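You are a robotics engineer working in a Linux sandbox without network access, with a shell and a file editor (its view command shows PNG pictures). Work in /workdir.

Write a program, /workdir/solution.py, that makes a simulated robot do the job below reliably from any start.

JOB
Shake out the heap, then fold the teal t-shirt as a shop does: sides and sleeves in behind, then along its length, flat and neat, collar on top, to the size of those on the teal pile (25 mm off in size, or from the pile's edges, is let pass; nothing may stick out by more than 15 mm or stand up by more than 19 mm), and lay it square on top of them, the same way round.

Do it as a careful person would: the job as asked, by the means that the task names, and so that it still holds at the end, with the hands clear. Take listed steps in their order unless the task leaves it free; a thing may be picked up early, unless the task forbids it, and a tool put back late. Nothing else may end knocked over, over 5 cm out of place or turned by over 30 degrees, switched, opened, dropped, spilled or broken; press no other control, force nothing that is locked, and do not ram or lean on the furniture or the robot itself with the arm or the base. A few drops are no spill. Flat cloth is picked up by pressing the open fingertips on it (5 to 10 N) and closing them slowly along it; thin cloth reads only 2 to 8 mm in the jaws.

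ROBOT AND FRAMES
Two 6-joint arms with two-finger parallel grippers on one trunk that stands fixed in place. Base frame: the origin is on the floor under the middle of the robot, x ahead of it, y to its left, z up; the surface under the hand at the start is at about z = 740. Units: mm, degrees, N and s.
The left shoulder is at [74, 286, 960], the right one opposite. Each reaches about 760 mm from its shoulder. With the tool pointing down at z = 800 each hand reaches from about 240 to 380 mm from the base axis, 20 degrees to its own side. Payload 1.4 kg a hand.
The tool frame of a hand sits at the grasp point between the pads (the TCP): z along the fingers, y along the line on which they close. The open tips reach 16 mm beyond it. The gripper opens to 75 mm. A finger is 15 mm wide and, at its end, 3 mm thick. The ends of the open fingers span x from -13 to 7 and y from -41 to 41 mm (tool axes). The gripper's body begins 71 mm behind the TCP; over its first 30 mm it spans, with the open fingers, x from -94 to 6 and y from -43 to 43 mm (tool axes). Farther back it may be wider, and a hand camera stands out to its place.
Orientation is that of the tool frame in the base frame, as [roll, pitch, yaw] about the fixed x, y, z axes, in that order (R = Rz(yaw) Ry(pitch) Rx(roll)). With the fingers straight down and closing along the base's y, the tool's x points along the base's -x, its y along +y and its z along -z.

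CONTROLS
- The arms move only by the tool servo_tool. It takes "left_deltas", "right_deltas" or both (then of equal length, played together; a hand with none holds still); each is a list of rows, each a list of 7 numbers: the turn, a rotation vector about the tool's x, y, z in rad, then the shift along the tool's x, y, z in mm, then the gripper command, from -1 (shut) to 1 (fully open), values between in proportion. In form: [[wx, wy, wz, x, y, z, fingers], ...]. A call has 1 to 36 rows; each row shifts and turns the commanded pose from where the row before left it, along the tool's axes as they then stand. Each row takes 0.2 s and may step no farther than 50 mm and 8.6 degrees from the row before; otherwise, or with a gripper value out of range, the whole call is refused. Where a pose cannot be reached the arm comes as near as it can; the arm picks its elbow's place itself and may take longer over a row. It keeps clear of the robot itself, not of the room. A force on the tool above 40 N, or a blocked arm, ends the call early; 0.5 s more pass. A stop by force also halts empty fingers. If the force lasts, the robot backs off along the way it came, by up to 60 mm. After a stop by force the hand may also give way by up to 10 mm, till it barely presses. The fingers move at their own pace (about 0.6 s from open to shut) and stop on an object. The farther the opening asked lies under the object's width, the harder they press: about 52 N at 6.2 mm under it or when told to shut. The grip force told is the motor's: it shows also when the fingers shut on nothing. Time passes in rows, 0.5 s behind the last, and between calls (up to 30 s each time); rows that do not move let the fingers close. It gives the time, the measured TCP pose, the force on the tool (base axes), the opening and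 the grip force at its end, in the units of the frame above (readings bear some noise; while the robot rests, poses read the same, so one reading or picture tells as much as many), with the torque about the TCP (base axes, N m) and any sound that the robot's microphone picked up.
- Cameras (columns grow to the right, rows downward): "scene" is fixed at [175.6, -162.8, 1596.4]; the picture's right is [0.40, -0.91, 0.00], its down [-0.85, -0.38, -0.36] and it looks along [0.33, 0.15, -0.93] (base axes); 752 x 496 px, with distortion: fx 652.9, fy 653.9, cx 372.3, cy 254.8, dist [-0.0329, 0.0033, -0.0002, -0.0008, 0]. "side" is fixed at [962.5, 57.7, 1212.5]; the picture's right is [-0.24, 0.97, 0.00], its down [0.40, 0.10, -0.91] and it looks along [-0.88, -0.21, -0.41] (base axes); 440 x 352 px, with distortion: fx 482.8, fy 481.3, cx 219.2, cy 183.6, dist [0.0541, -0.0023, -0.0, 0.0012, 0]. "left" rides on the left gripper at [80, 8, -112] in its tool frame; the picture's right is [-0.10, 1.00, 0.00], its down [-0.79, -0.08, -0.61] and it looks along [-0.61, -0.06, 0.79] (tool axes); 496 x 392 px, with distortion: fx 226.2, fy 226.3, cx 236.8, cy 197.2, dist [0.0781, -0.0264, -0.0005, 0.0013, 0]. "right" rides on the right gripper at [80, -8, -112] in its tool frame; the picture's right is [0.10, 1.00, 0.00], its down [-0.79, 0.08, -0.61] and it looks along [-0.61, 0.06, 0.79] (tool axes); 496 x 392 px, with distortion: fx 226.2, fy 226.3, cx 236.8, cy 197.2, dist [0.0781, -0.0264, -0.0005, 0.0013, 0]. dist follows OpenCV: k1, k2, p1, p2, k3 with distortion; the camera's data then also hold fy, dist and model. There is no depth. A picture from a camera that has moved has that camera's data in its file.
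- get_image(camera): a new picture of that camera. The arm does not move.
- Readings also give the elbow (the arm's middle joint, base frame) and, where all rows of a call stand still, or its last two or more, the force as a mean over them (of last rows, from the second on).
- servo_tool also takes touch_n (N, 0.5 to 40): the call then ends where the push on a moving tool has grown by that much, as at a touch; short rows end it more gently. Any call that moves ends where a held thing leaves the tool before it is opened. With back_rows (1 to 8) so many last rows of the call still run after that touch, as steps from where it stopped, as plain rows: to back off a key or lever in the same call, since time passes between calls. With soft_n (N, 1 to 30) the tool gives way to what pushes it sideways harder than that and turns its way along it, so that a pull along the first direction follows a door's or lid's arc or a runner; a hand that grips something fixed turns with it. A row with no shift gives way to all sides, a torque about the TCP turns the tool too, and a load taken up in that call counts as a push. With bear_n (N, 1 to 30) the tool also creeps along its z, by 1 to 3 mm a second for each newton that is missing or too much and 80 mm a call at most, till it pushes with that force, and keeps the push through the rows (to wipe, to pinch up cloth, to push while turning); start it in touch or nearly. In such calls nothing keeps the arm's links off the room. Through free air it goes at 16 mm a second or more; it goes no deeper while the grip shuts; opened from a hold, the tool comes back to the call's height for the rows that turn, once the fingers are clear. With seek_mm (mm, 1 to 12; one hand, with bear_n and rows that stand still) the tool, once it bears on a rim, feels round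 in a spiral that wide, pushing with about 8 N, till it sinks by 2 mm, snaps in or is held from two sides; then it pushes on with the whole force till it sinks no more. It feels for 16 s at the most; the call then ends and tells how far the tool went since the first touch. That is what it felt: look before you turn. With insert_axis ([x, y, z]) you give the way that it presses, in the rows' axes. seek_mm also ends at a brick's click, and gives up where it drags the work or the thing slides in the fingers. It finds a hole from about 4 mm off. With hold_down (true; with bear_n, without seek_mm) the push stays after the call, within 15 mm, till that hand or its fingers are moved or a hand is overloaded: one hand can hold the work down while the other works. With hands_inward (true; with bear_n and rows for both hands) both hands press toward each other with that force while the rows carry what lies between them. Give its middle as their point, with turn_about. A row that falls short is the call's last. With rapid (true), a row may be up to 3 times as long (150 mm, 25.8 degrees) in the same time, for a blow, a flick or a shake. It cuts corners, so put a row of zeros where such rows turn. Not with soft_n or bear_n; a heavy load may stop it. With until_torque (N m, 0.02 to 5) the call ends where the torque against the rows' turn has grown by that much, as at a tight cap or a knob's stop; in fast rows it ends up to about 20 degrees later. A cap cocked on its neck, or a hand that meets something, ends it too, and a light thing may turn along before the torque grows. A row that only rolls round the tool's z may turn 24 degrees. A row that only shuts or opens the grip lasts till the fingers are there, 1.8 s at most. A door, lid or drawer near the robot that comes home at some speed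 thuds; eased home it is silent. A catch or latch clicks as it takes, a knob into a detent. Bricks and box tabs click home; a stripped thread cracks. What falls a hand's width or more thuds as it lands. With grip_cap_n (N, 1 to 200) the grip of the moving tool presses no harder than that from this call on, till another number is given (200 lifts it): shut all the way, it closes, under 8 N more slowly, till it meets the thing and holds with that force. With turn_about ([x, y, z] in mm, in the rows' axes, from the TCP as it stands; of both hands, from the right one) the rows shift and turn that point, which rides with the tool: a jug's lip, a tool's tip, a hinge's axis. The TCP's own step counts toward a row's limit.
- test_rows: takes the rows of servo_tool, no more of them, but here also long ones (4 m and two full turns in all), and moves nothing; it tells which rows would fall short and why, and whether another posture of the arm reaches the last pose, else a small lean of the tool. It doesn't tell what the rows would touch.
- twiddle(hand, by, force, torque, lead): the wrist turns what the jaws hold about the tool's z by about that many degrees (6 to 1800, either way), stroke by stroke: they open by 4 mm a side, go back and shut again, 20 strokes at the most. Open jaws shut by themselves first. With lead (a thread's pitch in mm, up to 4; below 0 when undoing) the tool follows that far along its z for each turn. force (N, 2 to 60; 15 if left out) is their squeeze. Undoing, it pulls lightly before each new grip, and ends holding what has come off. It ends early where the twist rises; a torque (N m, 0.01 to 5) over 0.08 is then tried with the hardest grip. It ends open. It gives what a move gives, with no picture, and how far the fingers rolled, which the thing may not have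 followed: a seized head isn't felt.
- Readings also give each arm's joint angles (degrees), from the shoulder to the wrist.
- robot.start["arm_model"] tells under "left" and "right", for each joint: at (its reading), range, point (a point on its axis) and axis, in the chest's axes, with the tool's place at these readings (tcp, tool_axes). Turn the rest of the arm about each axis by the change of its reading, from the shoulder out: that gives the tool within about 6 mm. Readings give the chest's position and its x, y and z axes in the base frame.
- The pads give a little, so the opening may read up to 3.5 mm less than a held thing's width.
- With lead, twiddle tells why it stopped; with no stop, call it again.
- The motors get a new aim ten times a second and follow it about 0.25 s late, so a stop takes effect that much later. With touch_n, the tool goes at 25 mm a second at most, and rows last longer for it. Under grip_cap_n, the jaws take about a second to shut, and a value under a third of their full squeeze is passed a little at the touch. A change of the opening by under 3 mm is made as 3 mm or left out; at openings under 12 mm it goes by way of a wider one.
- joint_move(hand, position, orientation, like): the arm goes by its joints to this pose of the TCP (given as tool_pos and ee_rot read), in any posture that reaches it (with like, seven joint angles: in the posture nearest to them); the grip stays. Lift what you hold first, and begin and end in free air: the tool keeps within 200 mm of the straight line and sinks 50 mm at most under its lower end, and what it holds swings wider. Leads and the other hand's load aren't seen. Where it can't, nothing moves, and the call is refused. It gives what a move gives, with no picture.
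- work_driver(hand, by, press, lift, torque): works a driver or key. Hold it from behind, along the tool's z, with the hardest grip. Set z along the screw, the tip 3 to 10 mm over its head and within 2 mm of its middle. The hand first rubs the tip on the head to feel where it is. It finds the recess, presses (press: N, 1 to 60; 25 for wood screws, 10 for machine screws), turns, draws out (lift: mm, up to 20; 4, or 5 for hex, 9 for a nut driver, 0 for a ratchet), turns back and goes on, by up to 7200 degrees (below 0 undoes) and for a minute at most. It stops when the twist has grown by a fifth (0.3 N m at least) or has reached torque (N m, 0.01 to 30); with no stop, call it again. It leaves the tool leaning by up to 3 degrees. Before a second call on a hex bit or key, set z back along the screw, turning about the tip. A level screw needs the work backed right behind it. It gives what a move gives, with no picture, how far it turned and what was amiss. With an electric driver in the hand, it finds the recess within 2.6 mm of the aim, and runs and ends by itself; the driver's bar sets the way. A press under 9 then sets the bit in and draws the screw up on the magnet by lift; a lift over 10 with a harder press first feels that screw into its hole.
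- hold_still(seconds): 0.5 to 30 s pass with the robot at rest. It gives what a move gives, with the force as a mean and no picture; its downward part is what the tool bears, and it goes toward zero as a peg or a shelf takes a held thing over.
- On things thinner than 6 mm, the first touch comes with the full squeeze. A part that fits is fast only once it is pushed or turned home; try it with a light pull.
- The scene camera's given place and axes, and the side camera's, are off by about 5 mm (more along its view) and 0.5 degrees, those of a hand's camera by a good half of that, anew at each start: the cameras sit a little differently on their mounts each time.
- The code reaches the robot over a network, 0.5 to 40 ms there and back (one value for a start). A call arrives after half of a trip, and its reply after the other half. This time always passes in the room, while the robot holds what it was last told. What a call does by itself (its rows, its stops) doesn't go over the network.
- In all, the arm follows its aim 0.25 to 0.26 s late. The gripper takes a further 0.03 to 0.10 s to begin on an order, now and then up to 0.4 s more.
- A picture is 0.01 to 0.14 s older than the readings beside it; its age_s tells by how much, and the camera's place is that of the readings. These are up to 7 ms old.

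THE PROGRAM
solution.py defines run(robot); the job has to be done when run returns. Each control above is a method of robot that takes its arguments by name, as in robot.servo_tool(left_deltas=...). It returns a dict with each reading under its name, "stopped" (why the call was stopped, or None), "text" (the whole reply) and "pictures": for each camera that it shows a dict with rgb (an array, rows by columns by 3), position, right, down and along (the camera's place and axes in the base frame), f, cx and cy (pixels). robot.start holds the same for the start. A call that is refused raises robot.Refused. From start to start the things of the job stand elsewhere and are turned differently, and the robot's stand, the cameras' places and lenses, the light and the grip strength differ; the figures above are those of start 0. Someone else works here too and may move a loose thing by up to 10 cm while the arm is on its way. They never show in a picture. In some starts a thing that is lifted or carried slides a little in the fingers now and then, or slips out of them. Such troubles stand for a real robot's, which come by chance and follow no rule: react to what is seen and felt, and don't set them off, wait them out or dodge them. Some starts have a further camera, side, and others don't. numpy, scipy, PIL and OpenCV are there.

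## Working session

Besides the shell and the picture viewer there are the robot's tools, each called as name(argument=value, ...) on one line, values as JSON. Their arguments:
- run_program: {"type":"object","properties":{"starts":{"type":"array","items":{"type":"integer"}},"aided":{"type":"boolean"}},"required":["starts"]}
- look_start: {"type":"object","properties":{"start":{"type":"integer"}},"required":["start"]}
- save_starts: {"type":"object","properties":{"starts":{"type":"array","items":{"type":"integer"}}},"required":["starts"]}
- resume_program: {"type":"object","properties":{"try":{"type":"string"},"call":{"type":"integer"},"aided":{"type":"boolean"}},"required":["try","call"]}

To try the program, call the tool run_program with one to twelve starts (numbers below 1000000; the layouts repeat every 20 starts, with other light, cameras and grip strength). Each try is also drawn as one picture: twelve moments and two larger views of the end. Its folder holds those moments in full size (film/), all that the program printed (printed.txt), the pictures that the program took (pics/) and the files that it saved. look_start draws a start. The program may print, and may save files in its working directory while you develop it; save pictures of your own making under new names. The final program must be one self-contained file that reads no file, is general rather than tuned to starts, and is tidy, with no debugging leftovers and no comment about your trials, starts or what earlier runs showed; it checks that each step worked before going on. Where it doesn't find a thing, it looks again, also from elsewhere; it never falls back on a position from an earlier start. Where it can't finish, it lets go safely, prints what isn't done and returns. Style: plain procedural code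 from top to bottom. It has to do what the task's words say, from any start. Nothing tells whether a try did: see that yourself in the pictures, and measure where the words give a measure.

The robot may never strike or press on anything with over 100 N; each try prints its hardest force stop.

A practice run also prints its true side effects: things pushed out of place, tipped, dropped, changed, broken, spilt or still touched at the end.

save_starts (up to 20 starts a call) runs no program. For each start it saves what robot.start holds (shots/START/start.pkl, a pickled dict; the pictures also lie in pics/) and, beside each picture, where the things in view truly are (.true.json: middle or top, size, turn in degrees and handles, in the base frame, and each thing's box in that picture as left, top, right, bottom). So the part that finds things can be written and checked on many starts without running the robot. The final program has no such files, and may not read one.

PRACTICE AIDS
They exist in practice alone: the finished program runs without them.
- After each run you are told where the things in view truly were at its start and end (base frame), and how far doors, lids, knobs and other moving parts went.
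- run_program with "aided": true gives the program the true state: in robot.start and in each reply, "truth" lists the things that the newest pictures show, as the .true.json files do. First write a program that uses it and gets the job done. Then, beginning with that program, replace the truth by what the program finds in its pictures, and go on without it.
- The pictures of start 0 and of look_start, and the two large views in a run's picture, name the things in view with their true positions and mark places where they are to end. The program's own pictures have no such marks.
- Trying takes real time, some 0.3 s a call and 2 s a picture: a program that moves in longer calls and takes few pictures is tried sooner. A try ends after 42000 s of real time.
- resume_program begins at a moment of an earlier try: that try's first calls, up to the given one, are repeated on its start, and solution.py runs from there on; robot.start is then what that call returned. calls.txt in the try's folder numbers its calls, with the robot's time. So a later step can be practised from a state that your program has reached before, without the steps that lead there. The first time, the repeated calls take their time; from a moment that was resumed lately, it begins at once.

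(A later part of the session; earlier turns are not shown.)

View /workdir/w/m_scene0.png

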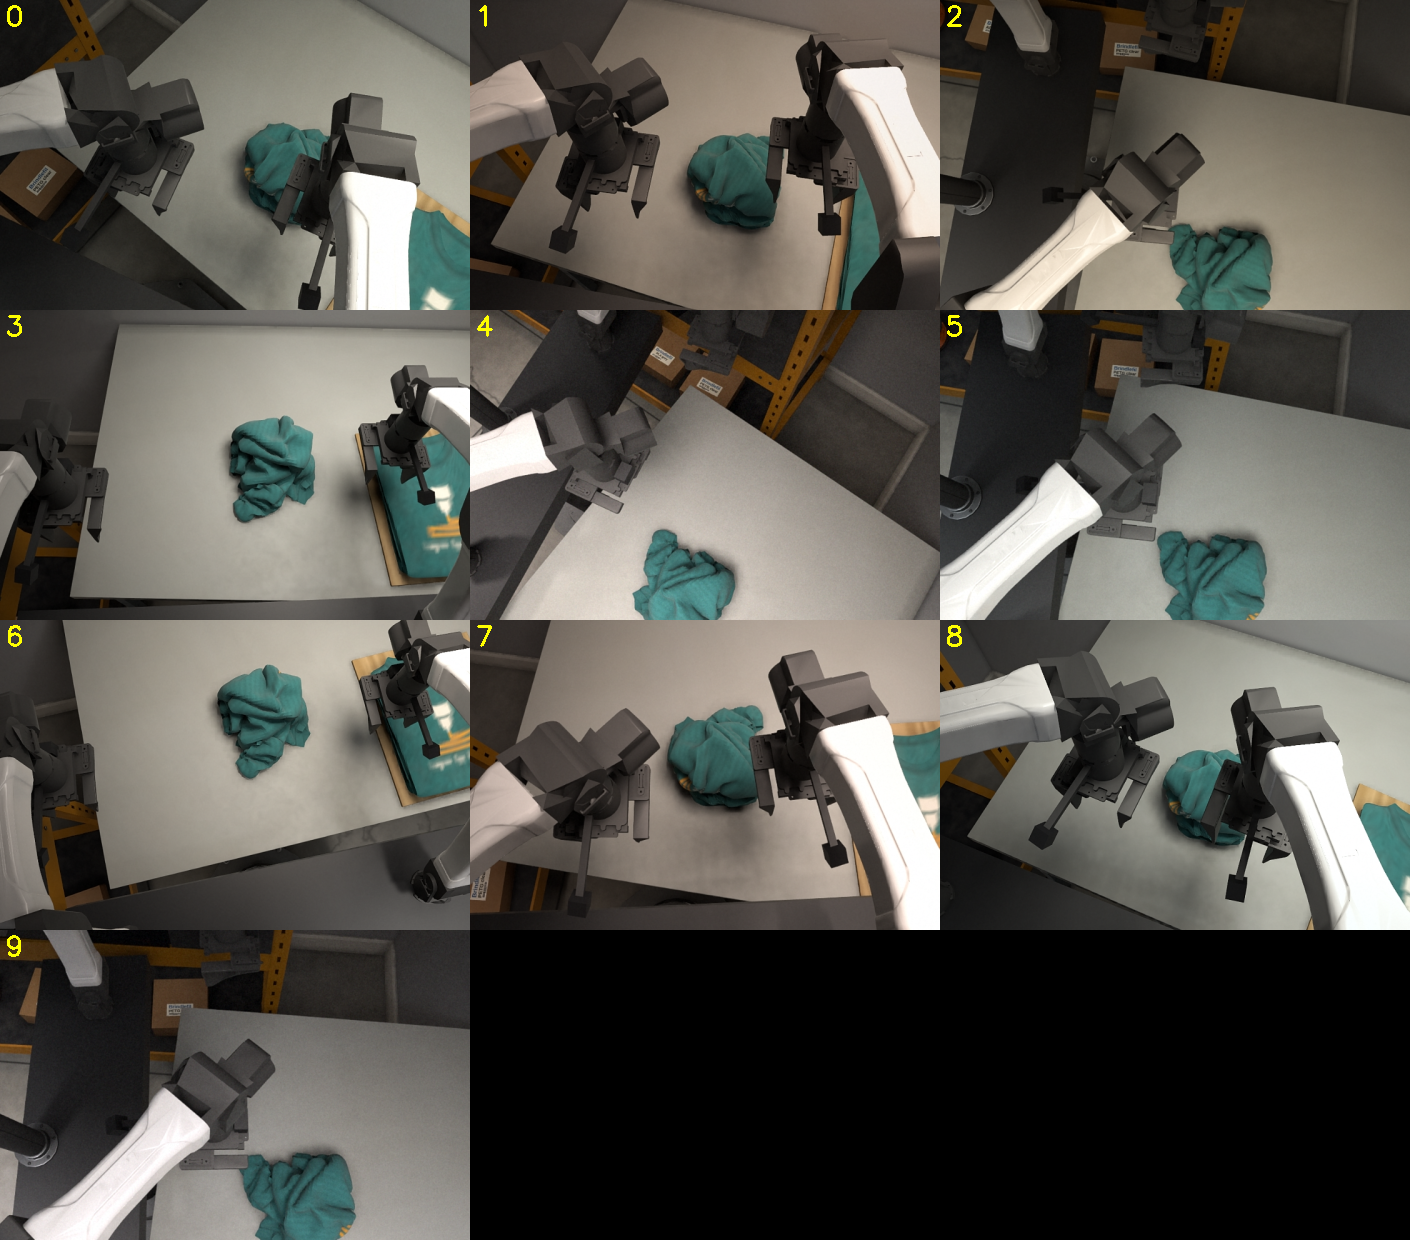

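View /workdir/w/m_scene1.png

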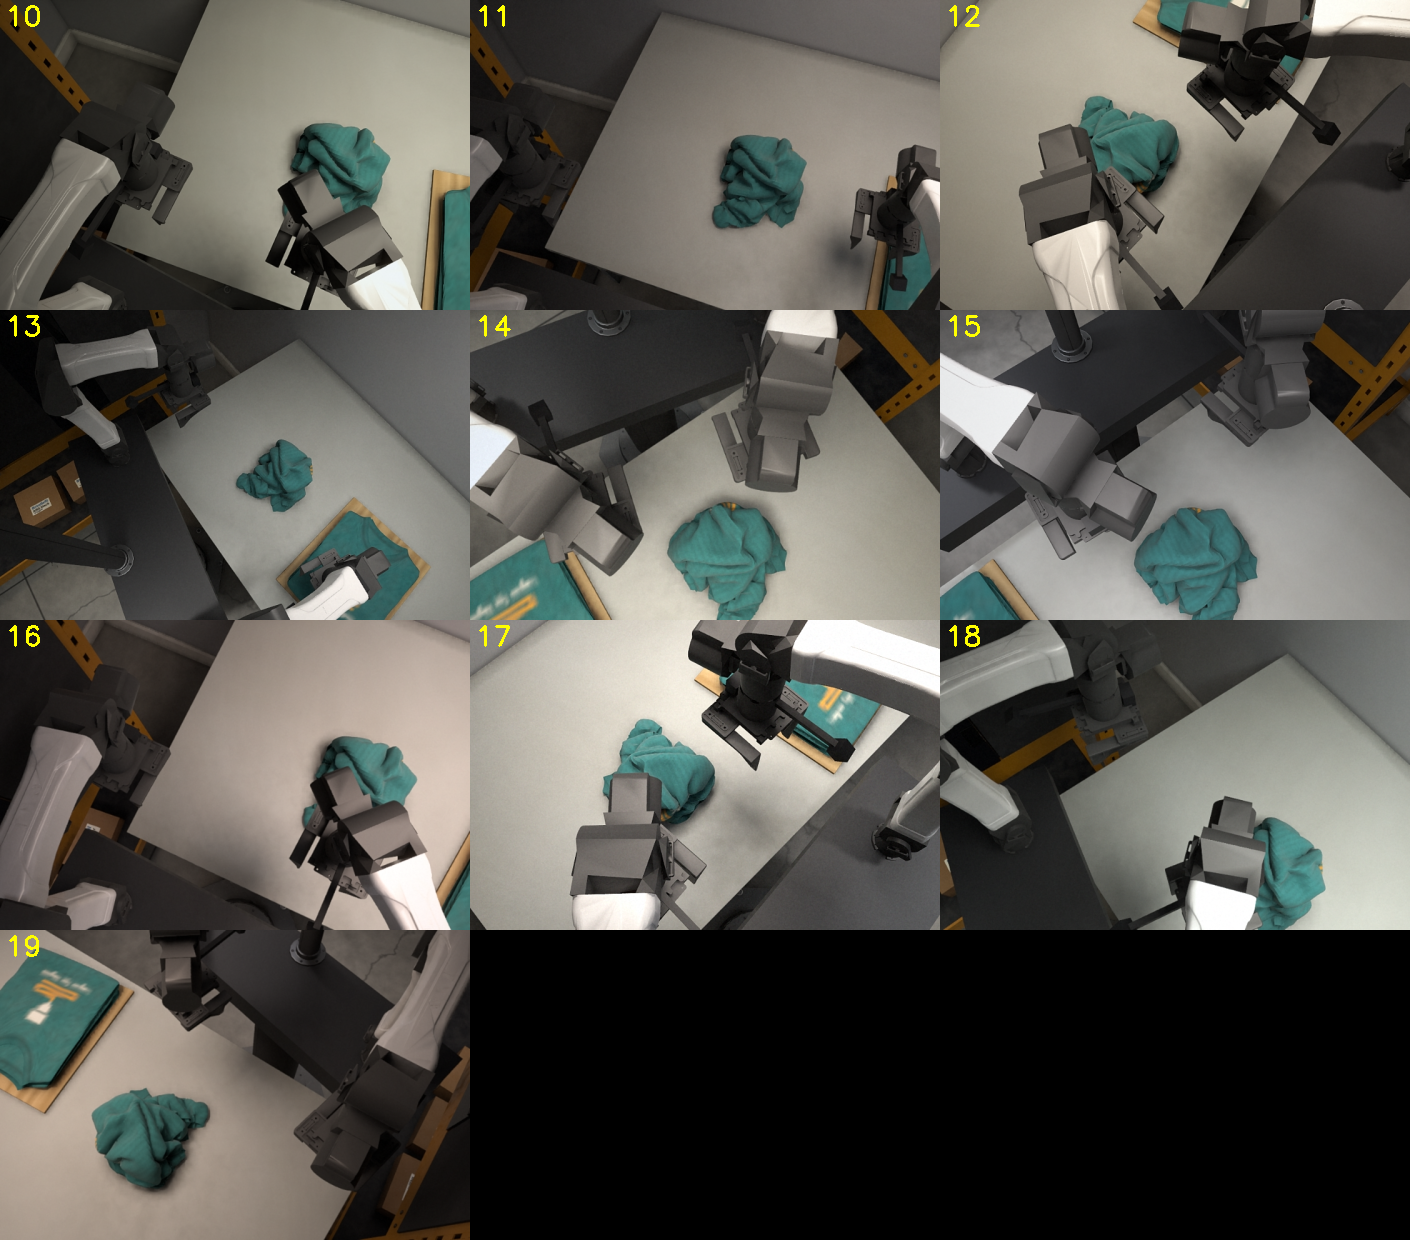

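```bash
cd /workdir; python3 - <<'E'
import pickle,numpy as np,cv2
for s in range(20):
    d=pickle.load(open(f'shots/{s}/start.pkl','rb'))
    p=d['pictures']
    print(s,'L',d['left_tool_pos'],d['left_ee_rot'],'R',d['right_tool_pos'],d['right_ee_rot'],d['chest position'])
    for c in ('scene','side'):
        if c in p: print('     ',c,p[c]['position'],p[c]['along'],p[c]['f'],p[c]['rgb'].shape)
    print('     ',p['left']['f'],p['left']['rgb'].shape,p['right']['f'],p['right']['rgb'].shape)
E
python3 -c "
import sys,pkgutil
print([m.name for m in pkgutil.iter_modules() if 'site-packages' in str(m.module_finder)])
import cv2,scipy,numpy;print(cv2.__version__,scipy.__version__,numpy.__version__)"; lscpu | head -30
```

```text
0 L [270.8, 36.6, 996.2] [180.0, 0.4, 179.8] R [321.7, -226.2, 995.7] [179.6, -0.1, -180.0] [-0.2, 0.1, 960.1]
      scene [ 175.6 -162.8 1596.4] [ 0.3334  0.1475 -0.9312] 652.9 (496, 752, 3)
      side [ 962.5   57.7 1212.5] [-0.8844 -0.214  -0.4148] 482.8 (352, 440, 3)
      226.2 (392, 496, 3) 226.2 (392, 496, 3)
1 L [267.5, 58.8, 996.6] [180.0, 0.4, 179.8] R [325.7, -222.3, 995.7] [179.5, 0.1, 179.9] [-0.1, -0.2, 960.0]
      scene [  66.9 -119.1 1567. ] [ 0.4669  0.0727 -0.8813] 652.9 (496, 752, 3)
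      side [  663.3 -1019.7  1173.6] [-0.3227  0.9207 -0.2194] 482.8 (352, 440, 3)
      226.2 (392, 496, 3) 226.2 (392, 496, 3)
2 L [300.9, 323.0, 1016.7] [179.3, 0.1, 179.5] R [279.0, 25.7, 994.7] [177.7, 2.1, -179.9] [-0.2, 0.1, 959.9]
      scene [ 373.3  -15.4 1703.7] [-0.0192  0.1638 -0.9863] 652.9 (496, 752, 3)
      side [ 760.7  739.5 1114.9] [-0.4818 -0.8528 -0.2014] 482.8 (352, 440, 3)
      226.2 (392, 496, 3) 226.2 (392, 496, 3)
3 L [262.5, 293.9, 994.8] [179.5, 0.0, 179.5] R [396.2, -302.6, 884.2] [-179.7, -0.1, 180.0] [-0.0, 0.2, 960.1]
      scene [  59.4   38.8 1661.5] [ 0.4371 -0.0176 -0.8992] 652.9 (496, 752, 3)
      side [ 787.9  554.4 1265.6] [-0.6124 -0.6153 -0.4964] 482.8 (352, 440, 3)
      226.2 (392, 496, 3) 226.2 (392, 496, 3)
4 L [330.2, 293.9, 995.5] [179.8, 0.1, 180.0] R [272.5, -21.6, 996.1] [-179.9, 0.4, -179.8] [0.3, -0.0, 959.9]
      scene [ 531.8 -114.4 1678.2] [-0.1159  0.2491 -0.9615] 592.7 (496, 752, 3)
      side [ 889.8  594.5 1207.5] [-0.6041 -0.7183 -0.3452] 482.8 (352, 440, 3)
      226.2 (392, 496, 3) 226.2 (392, 496, 3)
5 L [317.5, 238.1, 996.4] [179.9, 0.8, 180.0] R [270.9, -19.3, 995.6] [179.7, -0.2, -179.8] [0.0, 0.1, 960.0]
      scene [ 377.8 -133.5 1666.1] [-0.0144  0.2508 -0.9679] 652.9 (496, 752, 3)
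      side [ 865.5  538.4 1204.7] [-0.6693 -0.6474 -0.3646] 482.8 (352, 440, 3)
      226.2 (392, 496, 3) 226.2 (392, 496, 3)
6 L [334.2, 340.5, 995.9] [179.5, 0.3, 179.3] R [397.4, -303.3, 884.1] [-179.6, 0.1, 179.9] [-0.0, -0.2, 960.1]
      scene [ 202.6   81.6 1717.1] [ 0.1734 -0.0358 -0.9842] 652.9 (496, 752, 3)
      side [ 827.4  612.2 1171.6] [-0.6505 -0.6891 -0.3194] 482.8 (352, 440, 3)
      226.2 (392, 496, 3) 226.2 (392, 496, 3)
7 L [272.7, 26.0, 996.8] [-179.9, 0.5, 179.8] R [306.9, -247.9, 996.1] [179.5, 0.4, 179.9] [0.0, -0.2, 959.8]
      scene [ 206.1 -108.7 1609.5] [ 0.2422 -0.01   -0.9702] 652.9 (496, 752, 3)
      side [ 915.6  124.4 1145.3] [-0.8941 -0.33   -0.3028] 476.0 (352, 440, 3)
      226.2 (392, 496, 3) 226.2 (392, 496, 3)
8 L [267.4, 59.4, 995.9] [179.9, 0.4, 179.8] R [290.5, -161.0, 995.9] [179.6, -0.2, -179.8] [-0.1, -0.0, 960.0]
      scene [  89.7 -125.2 1571.7] [ 0.4241  0.1617 -0.8911] 652.9 (496, 752, 3)
      side [ 750.7  420.9 1162.1] [-0.6295 -0.7122 -0.3107] 482.8 (352, 440, 3)
      226.2 (392, 496, 3) 226.2 (392, 496, 3)
9 L [312.1, 307.6, 995.3] [-179.6, -0.7, -179.9] R [271.5, -17.2, 996.2] [179.5, -0.2, -179.7] [-0.0, -0.0, 960.2]
      scene [ 346.3 -155.9 1665.2] [ 0.0126  0.3059 -0.952 ] 652.9 (496, 752, 3)
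      side [ 125.1 -575.5 1177.5] [ 0.3656  0.8722 -0.3249] 482.8 (352, 440, 3)
      226.2 (392, 496, 3) 226.2 (392, 496, 3)
10 L [242.9, 307.5, 994.4] [-179.6, -0.1, 179.3] R [271.7, 15.3, 995.7] [179.6, 0.3, -179.7] [-0.1, -0.0, 960.0]
      scene [ 215.8  105.8 1666. ] [ 0.2597  0.13   -0.9569] 652.9 (496, 752, 3)
      side [ 797.5 -404.5 1134.7] [-0.5887  0.7492 -0.3037] 442.0 (352, 440, 3)
      226.2 (392, 496, 3) 226.2 (392, 496, 3)
11 L [228.6, 319.2, 1019.4] [-179.7, -0.1, 179.5] R [397.0, -302.8, 884.1] [-179.7, 0.0, 180.0] [-0.1, -0.1, 960.1]
      scene [ 102.6  -34.  1708.3] [ 0.417   0.1319 -0.8993] 652.9 (496, 752, 3)
      side [ 807.5 -650.7 1109. ] [-0.546  0.81  -0.214] 482.8 (352, 440, 3)
      226.2 (392, 496, 3) 226.2 (392, 496, 3)
12 L [292.9, 157.7, 996.2] [-179.3, 0.1, 179.7] R [310.4, -114.4, 995.2] [-179.9, -0.9, -179.9] [0.1, 0.2, 959.9]
      scene [ 241.8  129.  1608.3] [ 0.1607 -0.1568 -0.9745] 652.9 (496, 752, 3)
      side [ 272.1 -590.7 1152.6] [ 0.1003  0.9591 -0.2646] 482.8 (352, 440, 3)
      226.2 (392, 496, 3) 226.2 (392, 496, 3)
13 L [271.2, 284.8, 994.8] [-179.6, -0.3, 179.9] R [397.0, -301.2, 884.3] [179.9, 0.0, -180.0] [-0.0, 0.1, 959.9]
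      scene [ 221.3 -196.5 1727.8] [ 0.1582  0.3247 -0.9325] 473.3 (496, 752, 3)
      side [ 928.5 -585.  1087.5] [-0.6942  0.699  -0.1717] 482.8 (352, 440, 3)
      226.2 (392, 496, 3) 226.2 (392, 496, 3)
14 L [300.0, 144.8, 995.8] [-179.7, 0.0, 179.8] R [309.5, -122.5, 996.1] [179.6, -0.1, -179.8] [-0.1, 0.1, 960.0]
      scene [ 454.5   -6.3 1613. ] [-0.1811  0.0745 -0.9806] 652.9 (496, 752, 3)
      side [ 377.  -630.4 1064.7] [-0.0396  0.9886 -0.145 ] 482.8 (352, 440, 3)
      226.2 (392, 496, 3) 226.2 (392, 496, 3)
15 L [312.8, 111.8, 996.4] [-179.6, -0.1, 179.7] R [291.4, -161.2, 996.4] [179.1, 0.3, -179.8] [0.0, 0.1, 960.1]
      scene [ 532.1 -173.2 1578.6] [-0.2921  0.2246 -0.9296] 652.9 (496, 752, 3)
      side [ 147.9 -621.3 1192.6] [ 0.2841  0.8836 -0.3721] 482.8 (352, 440, 3)
      226.2 (392, 496, 3) 226.2 (392, 496, 3)
16 L [253.2, 362.3, 994.8] [179.7, 0.0, 179.3] R [277.6, 7.4, 995.9] [178.0, 1.1, -179.9] [0.0, 0.1, 960.1]
      scene [ 236.8  115.  1699.5] [ 0.1895  0.0958 -0.9772] 652.9 (496, 752, 3)
      side [ 254.6 -520.6 1265.3] [ 0.1927  0.8789 -0.4364] 473.2 (352, 440, 3)
      226.2 (392, 496, 3) 226.2 (392, 496, 3)
17 L [271.3, 34.2, 996.5] [-179.9, 0.4, 179.9] R [318.1, -232.4, 995.6] [179.4, 0.1, 179.9] [-0.1, 0.0, 959.8]
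      scene [ 230.8   20.1 1598. ] [ 0.206  -0.227  -0.9519] 652.9 (496, 752, 3)
      side [ -98.1 -523.7 1196.2] [ 0.6657  0.6798 -0.3078] 482.8 (352, 440, 3)
      226.2 (392, 496, 3) 226.2 (392, 496, 3)
18 L [263.1, 336.3, 1027.2] [179.5, -0.2, 179.4] R [279.9, 23.0, 994.9] [177.6, 2.1, -179.7] [-0.1, 0.2, 960.1]
      scene [ 236.6  -53.3 1651.2] [ 0.1815  0.3803 -0.9069] 652.9 (496, 752, 3)
      side [ 869.6 -266.  1219.7] [-0.705   0.5684 -0.4242] 426.3 (352, 440, 3)
      226.2 (392, 496, 3) 226.2 (392, 496, 3)
19 L [280.5, 379.6, 995.3] [179.6, 0.1, 179.7] R [273.3, 13.4, 995.5] [179.8, 0.4, -179.8] [-0.1, -0.1, 959.9]
      scene [ 567.   383.6 1644.8] [-0.2642 -0.2771 -0.9238] 652.9 (496, 752, 3)
      side [ 756.8 -402.3 1065.5] [-0.5823  0.7859 -0.208 ] 460.6 (352, 440, 3)
      226.2 (392, 496, 3) 226.2 (392, 496, 3)
['OpenGL', 'PIL', 'absl', 'etils', 'fsspec', 'glfw', 'importlib_resources', 'mujoco', 'numpy', 'scipy', 'typing_extensions', 'zipp']
4.12.0 1.16.1 2.3.5bash: lscpu: command not found
```

look_start(start=13)

```text
time_s: 0.0
left_tool_pos: [271.2, 284.8, 994.8]
left_ee_rot: [-179.6, -0.3, 179.9]
left_contact_force: [-0.5, 0.5, -0.5]
left_moment: [0.01, -0.05, -0.03]
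left_grip_width: 75.1
left_grip_force: 0.0
left_joint angles: [3.1, -3.3, 0.0, 104.6, 79.0, 89.5, 3.1]
left_elbow: [65.1, 299.9, 1224.0]
right_tool_pos: [397.0, -301.2, 884.3]
right_ee_rot: [179.9, 0.0, -180.0]
right_contact_force: [0.5, -0.3, -0.7]
right_moment: [0.02, -0.03, 0.0]
right_grip_width: 75.1
right_grip_force: 0.0
right_joint angles: [-0.2, 26.8, 0.0, 93.4, 59.8, 89.9, -0.3]
right_elbow: [198.9, -301.1, 1196.2]
chest position: [-0.0, 0.1, 959.9]
chest axes: [[1.0, 0.0, 0.0], [0.0, 1.0, 0.0], [0.0, 0.0, 1.0]]
pictures: runs/002_start13/pics/000_scene.png, runs/002_start13/pics/000_right.png, runs/002_start13/pics/000_left.png, runs/002_start13/pics/000_side.png
```

View /workdir/w/t.png

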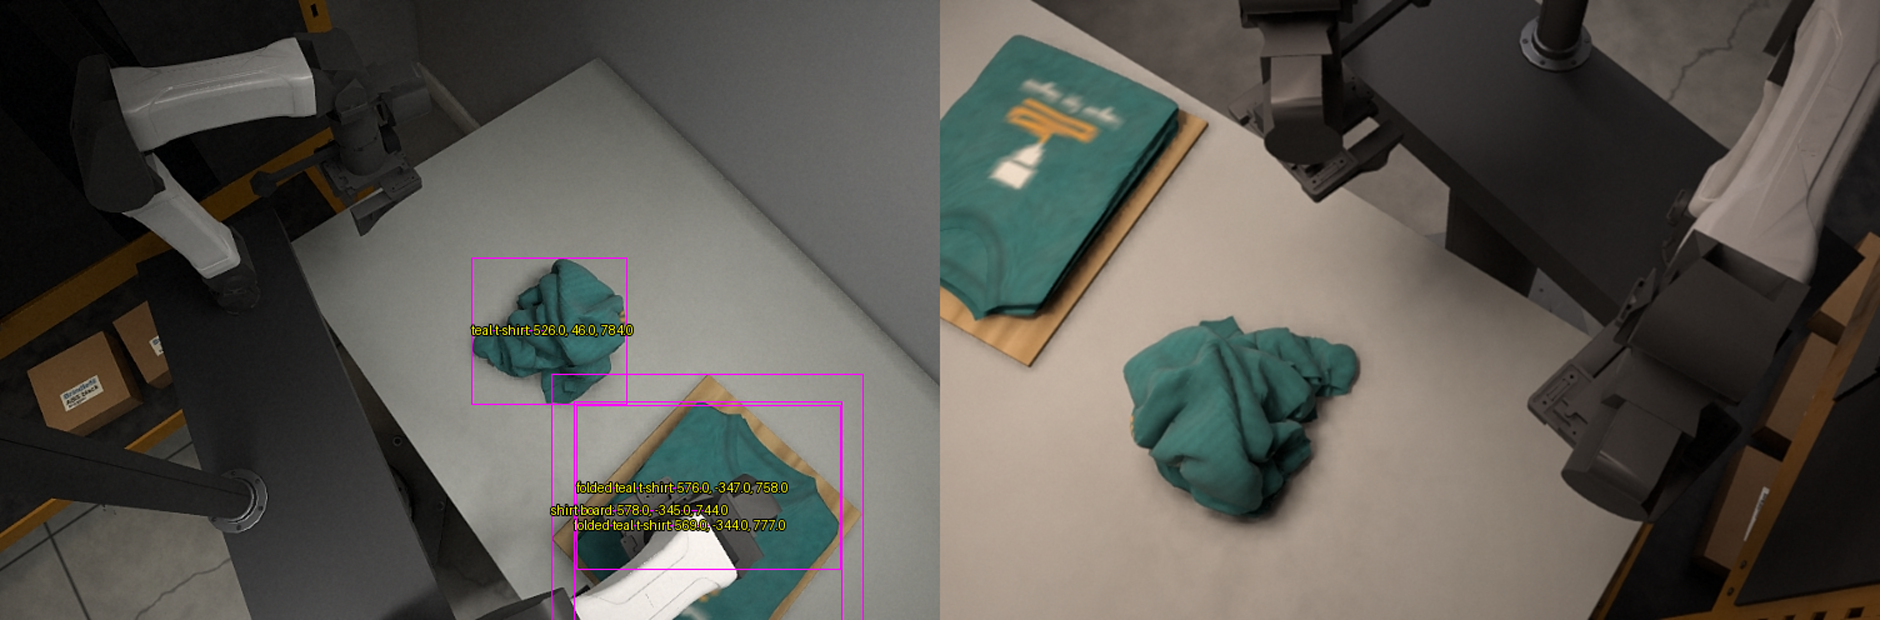

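View /workdir/w/m_side.png

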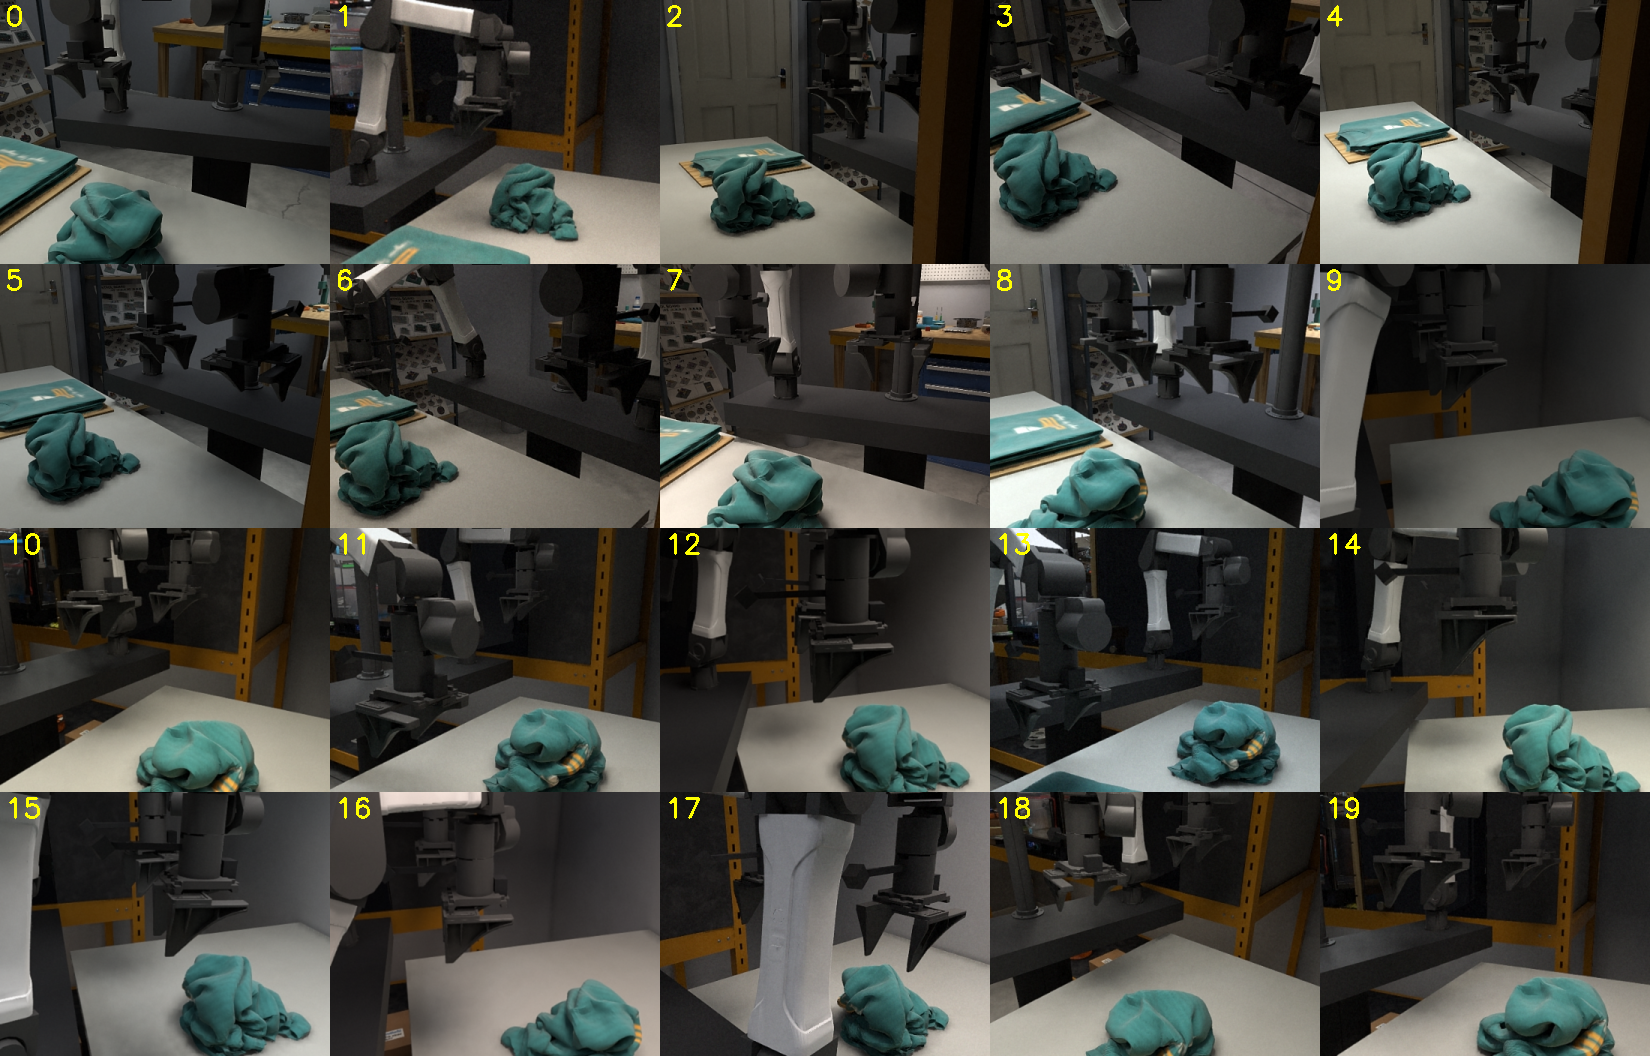

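```bash
cd /workdir; cat > w/u.py <<'E'
import numpy as np,cv2,json,pickle
def loadpic(png):
    p=json.load(open(png[:-4]+'.json'))
    for k in ('position','right','down','along','dist'): p[k]=np.array(p[k],float)
    p['rgb']=cv2.imread(png)[:,:,::-1].copy()
    return p
def project(p,P):
    P=np.asarray(P,float); d=P-p['position']
    z=d@p['along']; zz=np.maximum(z,1e-3); x=d@p['right']/zz; y=d@p['down']/zz
    k1,k2,p1,p2,k3=p['dist']; r2=x*x+y*y
    ok=(z>1)&(r2<2.6)
    r2=np.minimum(r2,4)
    s=1+k1*r2+k2*r2**2+k3*r2**3
    u=p['f']*(x*s+2*p1*x*y+p2*(r2+2*x*x))+p['cx']; v=p['fy']*(y*s+p1*(r2+2*y*y)+2*p2*x*y)+p['cy']
    return np.stack([np.where(ok,u,-99),np.where(ok,v,-99)],-1)
def ortho(p,z=740,x0=-50,x1=1150,y0=-850,y1=750,res=2.0):
    xs=np.arange(x1,x0,-res); ys=np.arange(y1,y0,-res)
    X,Y=np.meshgrid(xs,ys,indexing='ij')
    uv=project(p,np.stack([X,Y,np.full_like(X,z)],-1)).astype(np.float32)
    im=cv2.remap(np.ascontiguousarray(p['rgb'][:,:,::-1]),uv[...,0],uv[...,1],cv2.INTER_LINEAR)
    return im,(lambda x,y:(int(round((y1-y)/res)),int(round((x1-x)/res))))
def grid(im,f,step=100):
    for x in range(0,1200,step):
        for y in range(-800,800,step):
            cv2.circle(im,f(x,y),3 if (x%500==0 and y%500==0) else 1,(0,0,255),-1)
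    return im
def tile(ims,n):
    h=max(i.shape[0] for i in ims); w=max(i.shape[1] for i in ims)
    ims=[cv2.copyMakeBorder(i,0,h-i.shape[0]+2,0,w-i.shape[1]+2,cv2.BORDER_CONSTANT,value=(255,255,255)) for i in ims]
    while len(ims)%n: ims.append(ims[0]*0)
    return np.vstack([np.hstack(ims[i:i+n]) for i in range(0,len(ims),n)])
E
python3 - <<'E'
import sys; sys.path.insert(0,'w')
from u import *
ims=[]
for s in range(20):
    p=loadpic(f'shots/{s}/pics/000_scene.png')
    im,f=ortho(p,res=4); im=cv2.convertScaleAbs(im,alpha=1.4); grid(im,f)
    cv2.putText(im,str(s),(5,25),0,0.9,(0,255,255),2)
    ims.append(im)
cv2.imwrite('w/t.png',tile(ims,5))
E
```

```text
(no output)
```

View /workdir/w/t.png

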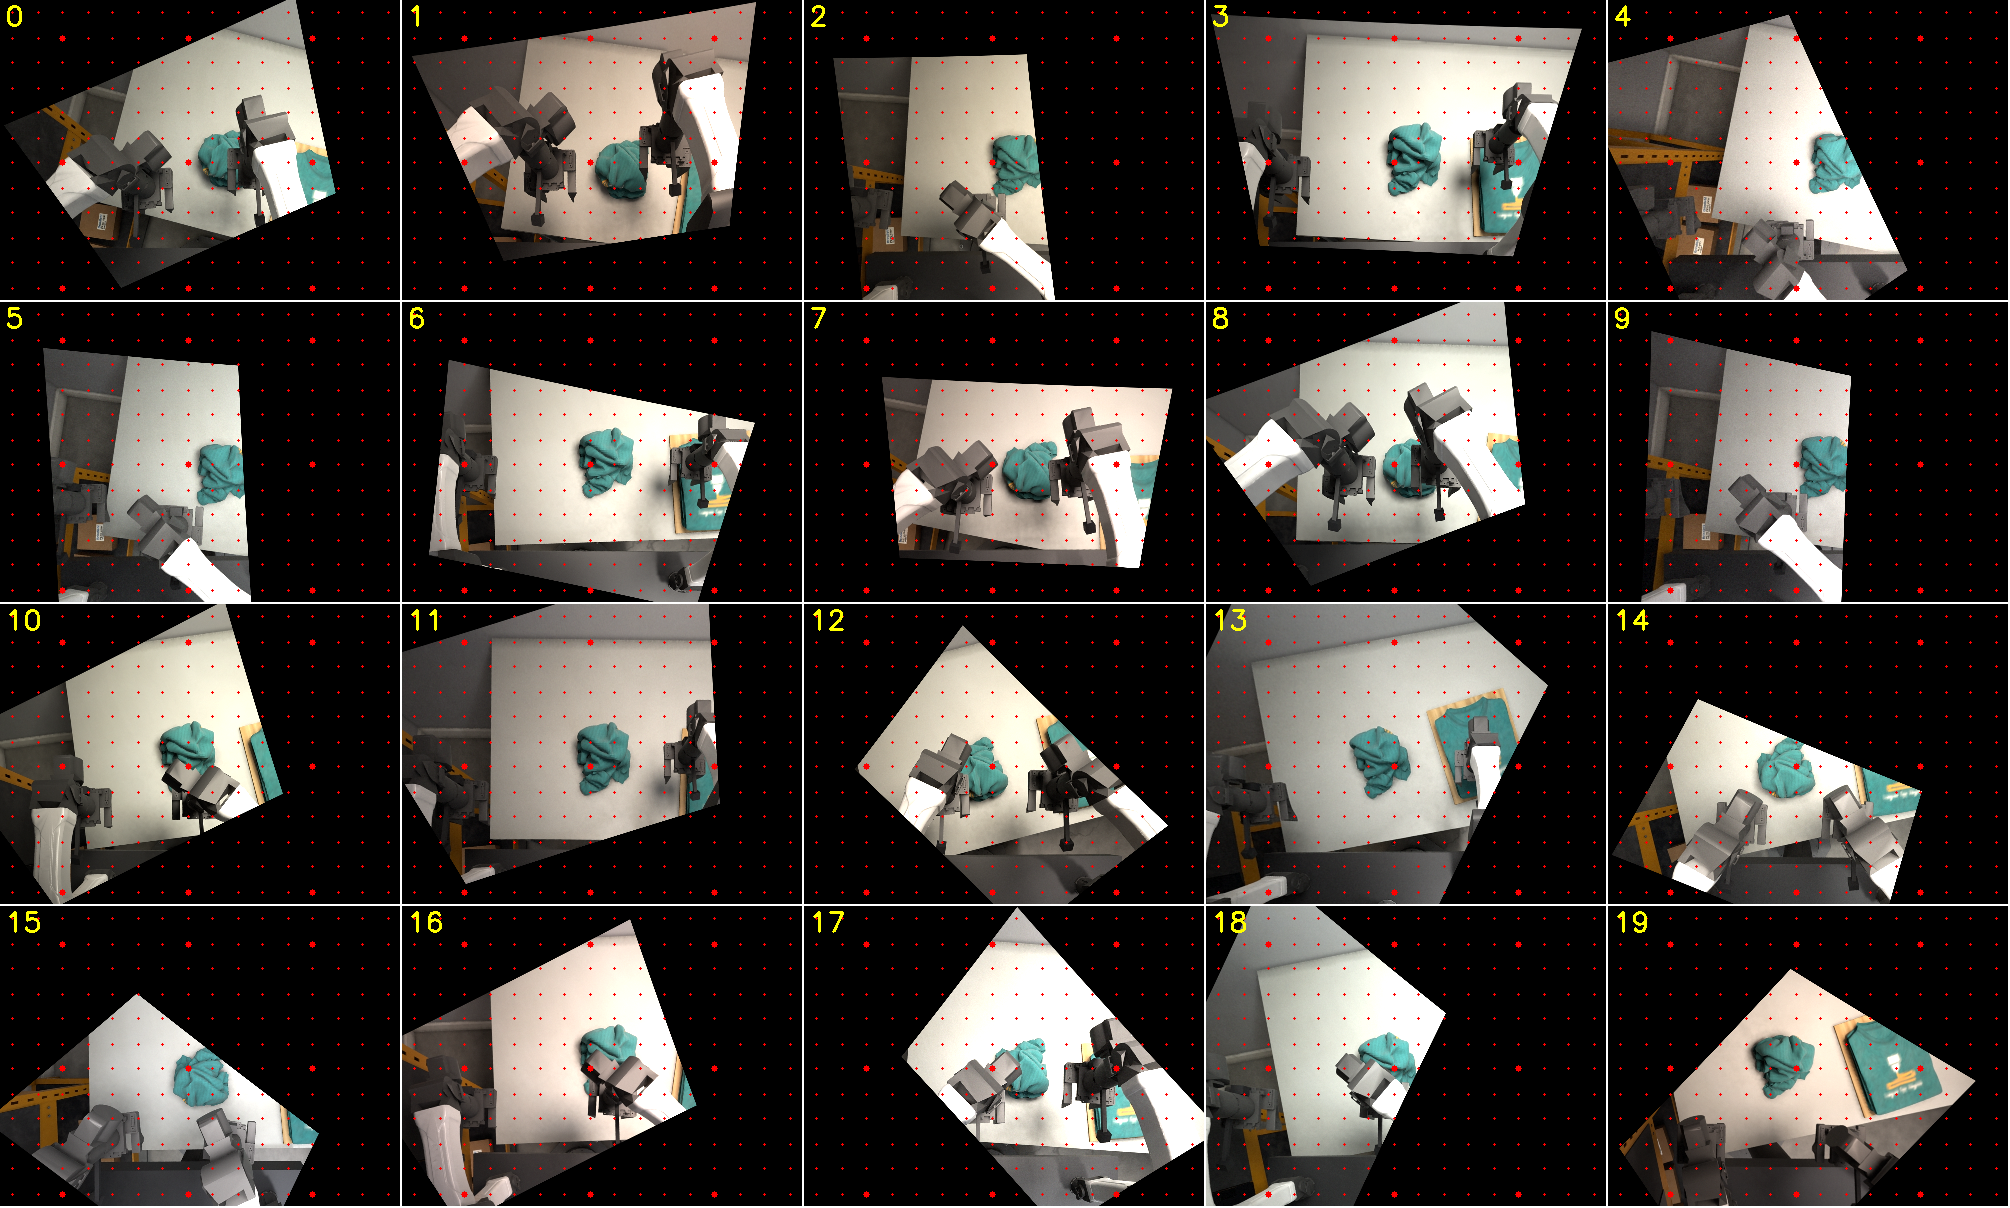

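```bash
cd /workdir; cat > w/kin.py <<'E'
import numpy as np
from scipy.spatial.transform import Rotation as Rot
SIDE={'left':1.0,'right':-1.0}
LO=np.array([-148,-88,2,-88,2,-118.]); HI=np.array([173,118,175,88,178,118.])
def ik(hand,p,R):
    W=p-166.2*R[:,2]-44.4*R[:,0]-np.array([60,300*SIDE[hand],960])
    a=np.arctan2(W[1],W[0]); er=np.array([np.cos(a),np.sin(a),0]); et=np.array([-np.sin(a),np.cos(a),0])
    z=R[:,2]; lat=np.arcsin(np.clip(z@et,-1,1)); phi=np.arctan2(z@er,z[2])
    if phi<-np.pi/2: phi+=2*np.pi
    r=np.hypot(W[0],W[1])-20-74*np.sin(phi); h=W[2]-74*np.cos(phi)
    D=np.hypot(r,h); c=(D*D-264**2-252.3**2)/(2*264*252.3)
    e=np.arccos(np.clip(c,-1,1)); q2=np.arctan2(r,h)-np.arctan2(252.3*np.sin(e),264+252.3*np.cos(e))
    q3=e+np.radians(13.76); q4=phi-q2-q3
    x0=np.cos(phi)*er-np.sin(phi)*np.array([0,0,1.]); y0=np.cross(z,x0)
    q6=np.arctan2(R[:,0]@y0,R[:,0]@x0)
    return np.degrees([a,q2,q3,q4,lat,q6]),D
def rot(e): return Rot.from_euler('xyz',e,degrees=True).as_matrix()
if __name__=='__main__':
    import pickle
    for s in (0,2,3,18):
        d=pickle.load(open(f'shots/{s}/start.pkl','rb'))
        for h in SIDE:
            q,D=ik(h,np.array(d[h+'_tool_pos']),rot(d[h+'_ee_rot']))
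            print(h,q.round(1),D.round(),d[h+'_joint angles'])
E
python3 w/kin.py
```

```text
left [-46.1  21.1  75.7  82.9   0.3 -45.9] 443.0 [46.1, 21.1, 0.0, 75.6, 83.0, 90.3, 45.8]
right [13.3  9.4 90.9 79.7  0.4 13.3] 404.0 [13.3, 9.4, 0.0, 90.9, 79.8, 89.6, 13.3]
left [ 4.1  3.4 92.8 83.7  0.7  4.6] 398.0 [-4.1, 3.3, 0.0, 92.8, 83.7, 90.7, -4.7]
right [51.1 31.8 60.2 85.  -0.2 51. ] 475.0 [51.2, 31.7, 0.0, 60.2, 85.0, 90.2, 51.0]
left [ -1.8  -5.4 106.4  79.    0.5  -1.3] 357.0 [1.8, -5.5, 0.0, 106.4, 79.0, 90.5, 1.3]
right [-0.3 26.8 93.4 59.9 -0.3 -0.3] 397.0 [-0.3, 26.7, 0.0, 93.4, 60.0, 90.3, -0.3]
left [ 7.9 -3.9 97.6 86.4  0.5  8.5] 384.0 [-7.9, -3.9, 0.0, 97.7, 86.4, 90.5, -8.5]
right [50.8 31.3 60.9 84.6 -0.1 50.4] 473.0 [50.8, 31.2, 0.0, 61.0, 84.6, 90.1, 50.5]
```

```bash
cd /workdir; cat > solution.py <<'E'
import numpy as np, time, os, sys
from scipy.spatial.transform import Rotation as Rot
def rot(e): return Rot.from_euler('xyz',e,degrees=True).as_matrix()
DOWN=np.diag([-1.,1,-1])
def tool(az,tilt,roll=0):
    return Rot.from_euler('z',az,degrees=True).as_matrix()@Rot.from_euler('y',-tilt,degrees=True).as_matrix()@DOWN@Rot.from_euler('z',roll,degrees=True).as_matrix()
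def run(robot):
    print(os.getcwd(),os.listdir('.'),__file__ if '__file__' in globals() else None, os.cpu_count())
    print([a for a in dir(robot) if not a.startswith('_')])
    st=robot.start
    cmd={h:[np.array(st[h+'_tool_pos'],float),rot(st[h+'_ee_rot']),1.0] for h in ('left','right')}
    def show(r,t0):
        print('real %.1f'%(time.time()-t0),'sim',r['time_s'],r['stopped'],list(r.get('pictures',{})))
        for h in cmd:
            print('   ',h,'err',(np.array(r[h+'_tool_pos'])-cmd[h][0]).round(1),np.degrees(Rot.from_matrix(rot(r[h+'_ee_rot'])@cmd[h][1].T).as_rotvec()).round(1),r[h+'_contact_force'],r[h+'_grip_width'],r[h+'_joint angles'])
        for t in r.get('truth',[]):
            if t['name']=='teal t-shirt': print('   ',t)
    def go(step=45,**k):
        n=1
        tg={h:k.pop(h) for h in list(k) if h in cmd}
        for h,(p,R,g) in tg.items():
            n=max(n,int(np.ceil(np.linalg.norm(np.array(p)-cmd[h][0])/step)),int(np.ceil(np.degrees(Rot.from_matrix(cmd[h][1].T@R).magnitude())/8)))
        for h,(p,R,g) in tg.items():
            w=Rot.from_matrix(cmd[h][1].T@R).as_rotvec()/n; d=(np.array(p)-cmd[h][0])/n; Rc=cmd[h][1]; rows=[]
            for i in range(n):
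                rows.append([*map(float,w),*map(float,Rc.T@d),g]); Rc=Rc@Rot.from_rotvec(w).as_matrix()
            k[h+'_deltas']=rows; cmd[h]=[np.array(p,float),R,g]
        t0=time.time(); r=robot.servo_tool(**k); show(r,t0); return r
    c=[t for t in st['truth'] if t['name']=='teal t-shirt'][0]['centre']
    r=go(right=([c[0],c[1],980],tool(30,20),1)); print(r['text'])
    t0=time.time(); r=robot.get_image(camera='scene'); show(r,t0)
    t0=time.time(); r=robot.hold_still(seconds=2); show(r,t0)
    go(right=([c[0],c[1],980],tool(30,20),1))
    go(right=([c[0],c[1],840],tool(30,20),1))
    go(right=([c[0],c[1],840],tool(30,20),-1))
    go(right=([c[0],c[1],1100],tool(30,50),-1))
    go(right=([c[0],c[1],1450],tool(30,100),-1))
    t0=time.time(); r=robot.get_image(camera='side'); show(r,t0)
    t0=time.time(); r=robot.get_image(camera='left'); show(r,t0)
E
```

```text
(no output)
```

run_program(starts=[3], aided=true)

```text
start 3: the program crashed; ended at 2 s after 2 calls; force stops 0; side effects: none; picture: runs/003_start3/film.png
truly, at the start (base frame, mm): teal t-shirt middle [503.0, -74.0, 784.0], its own corners (two of the hem, then the upper outer ends) [[500.0, 20.0, 744.0], [521.0, -86.0, 742.0], [382.0, 13.0, 752.0], [566.0, -8.0, 741.0]], the middle of its top edge [465.0, -182.0, 745.0], 12% lying open; folded teal t-shirt middle [392.0, -472.0, 777.0], turned -86.0 degrees; folded teal t-shirt middle [398.0, -477.0, 758.0], turned -89.0 degrees; shirt board middle [400.0, -475.0, 744.0], turned -88.0 degrees; smoked cupboard door middle [-67.0, 484.0, 1228.0], turned to 0.0 degrees (shut 0.0, open 110.0)
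truly, at the end (base frame, mm): teal t-shirt middle [503.0, -74.0, 784.0], its own corners (two of the hem, then the upper outer ends) [[500.0, 20.0, 744.0], [521.0, -86.0, 742.0], [382.0, 13.0, 752.0], [566.0, -8.0, 741.0]], the middle of its top edge [465.0, -182.0, 745.0], 12% lying open; smoked cupboard door middle [-67.0, 484.0, 1228.0], turned to 0.0 degrees (shut 0.0, open 110.0)
truly, parts that move: smoked cupboard door turns from 0 (shut) to 110 (open) degrees: 0 at the start, 0 to 0 on the way, 0 at the end
/workdir/runs/003_start3 ['.link', 'solution.py', 'printed.txt', 'pics'] solution.py 2
['Refused', 'start']
real 1.1 sim 1.8 None []
    left err [0. 0. 0.] [ 0.   0.  -0.1] [0.0, -0.3, 0.4] 75.0 [1.8, -5.5, 0.0, 106.4, 79.0, 90.5, 1.3]
    right err [-0.7 -1.1  2.4] [-0.1  0.6 -0.6] [-4.0, -2.1, -1.2] 75.0 [26.9, 51.0, 0.0, 30.0, 79.6, 89.0, -2.3]
    {'name': 'teal t-shirt', 'centre': [503.0, -74.0, 784.0], 'corners': [[579.0, 12.0, 743.0], [362.0, -1.0, 747.0], [426.0, -179.0, 750.0], [575.0, -142.0, 801.0]], 'top_z': 884.0, 'own_corners': [[500.0, 20.0, 744.0], [521.0, -86.0, 742.0], [382.0, 13.0, 752.0], [566.0, -8.0, 741.0]], 'lies_open': 0.12, 'neck': [465.0, -182.0, 745.0]}
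time_s: 1.8
left_tool_pos: [262.5, 293.9, 994.8]
left_ee_rot: [179.5, 0.0, 179.4]
left_contact_force: [0.0, -0.3, 0.4]
left_moment: [-0.04, -0.01, -0.03]
left_grip_width: 75.0
left_grip_force: 0.0
left_joint angles: [1.8, -5.5, 0.0, 106.4, 79.0, 90.5, 1.3]
left_elbow: [55.0, 300.2, 1223.0]
right_tool_pos: [502.3, -75.1, 982.4]
right_ee_rot: [179.8, 19.4, -150.7]
right_contact_force: [-4.0, -2.1, -1.2]
right_moment: [0.05, 0.0, -0.07]
right_grip_width: 75.0
right_grip_force: 0.0
right_joint angles: [26.9, 51.0, 0.0, 30.0, 79.6, 89.0, -2.3]
right_elbow: [261.1, -198.1, 1125.7]
right joints allow a turn about the tool's z of: [120.0, -120.0]
chest position: [-0.0, 0.2, 960.1]
chest axes: [[1.0, 0.0, 0.0], [0.0, 1.0, 0.0], [0.0, 0.0, 1.0]]
Traceback (most recent call last):
  File "solution.py", line 31, in run
    t0=time.time(); r=robot.get_image(camera='scene'); show(r,t0)
                                                       ~~~~^^^^^^
  File "solution.py", line 13, in show
    print('real %.1f'%(time.time()-t0),'sim',r['time_s'],r['stopped'],list(r.get('pictures',{})))
                                             ~^^^^^^^^^^
KeyError: 'time_s'
```

```bash
cd /workdir; python3 - <<'E'
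s=open('solution.py').read()
s=s.replace("""        print('real %.1f'%(time.time()-t0),'sim',r['time_s'],r['stopped'],list(r.get('pictures',{})))
        for h in cmd:
""","""        print('real %.1f'%(time.time()-t0),'sim',r.get('time_s'),r['stopped'],list(r.get('pictures',{})))
        for h in cmd:
            if 'time_s' not in r: print(r['text']); break
""").replace("; print(r['text'])\n    t0","\n    t0")
open('solution.py','w').write(s)
E
```

```text
(no output)
```

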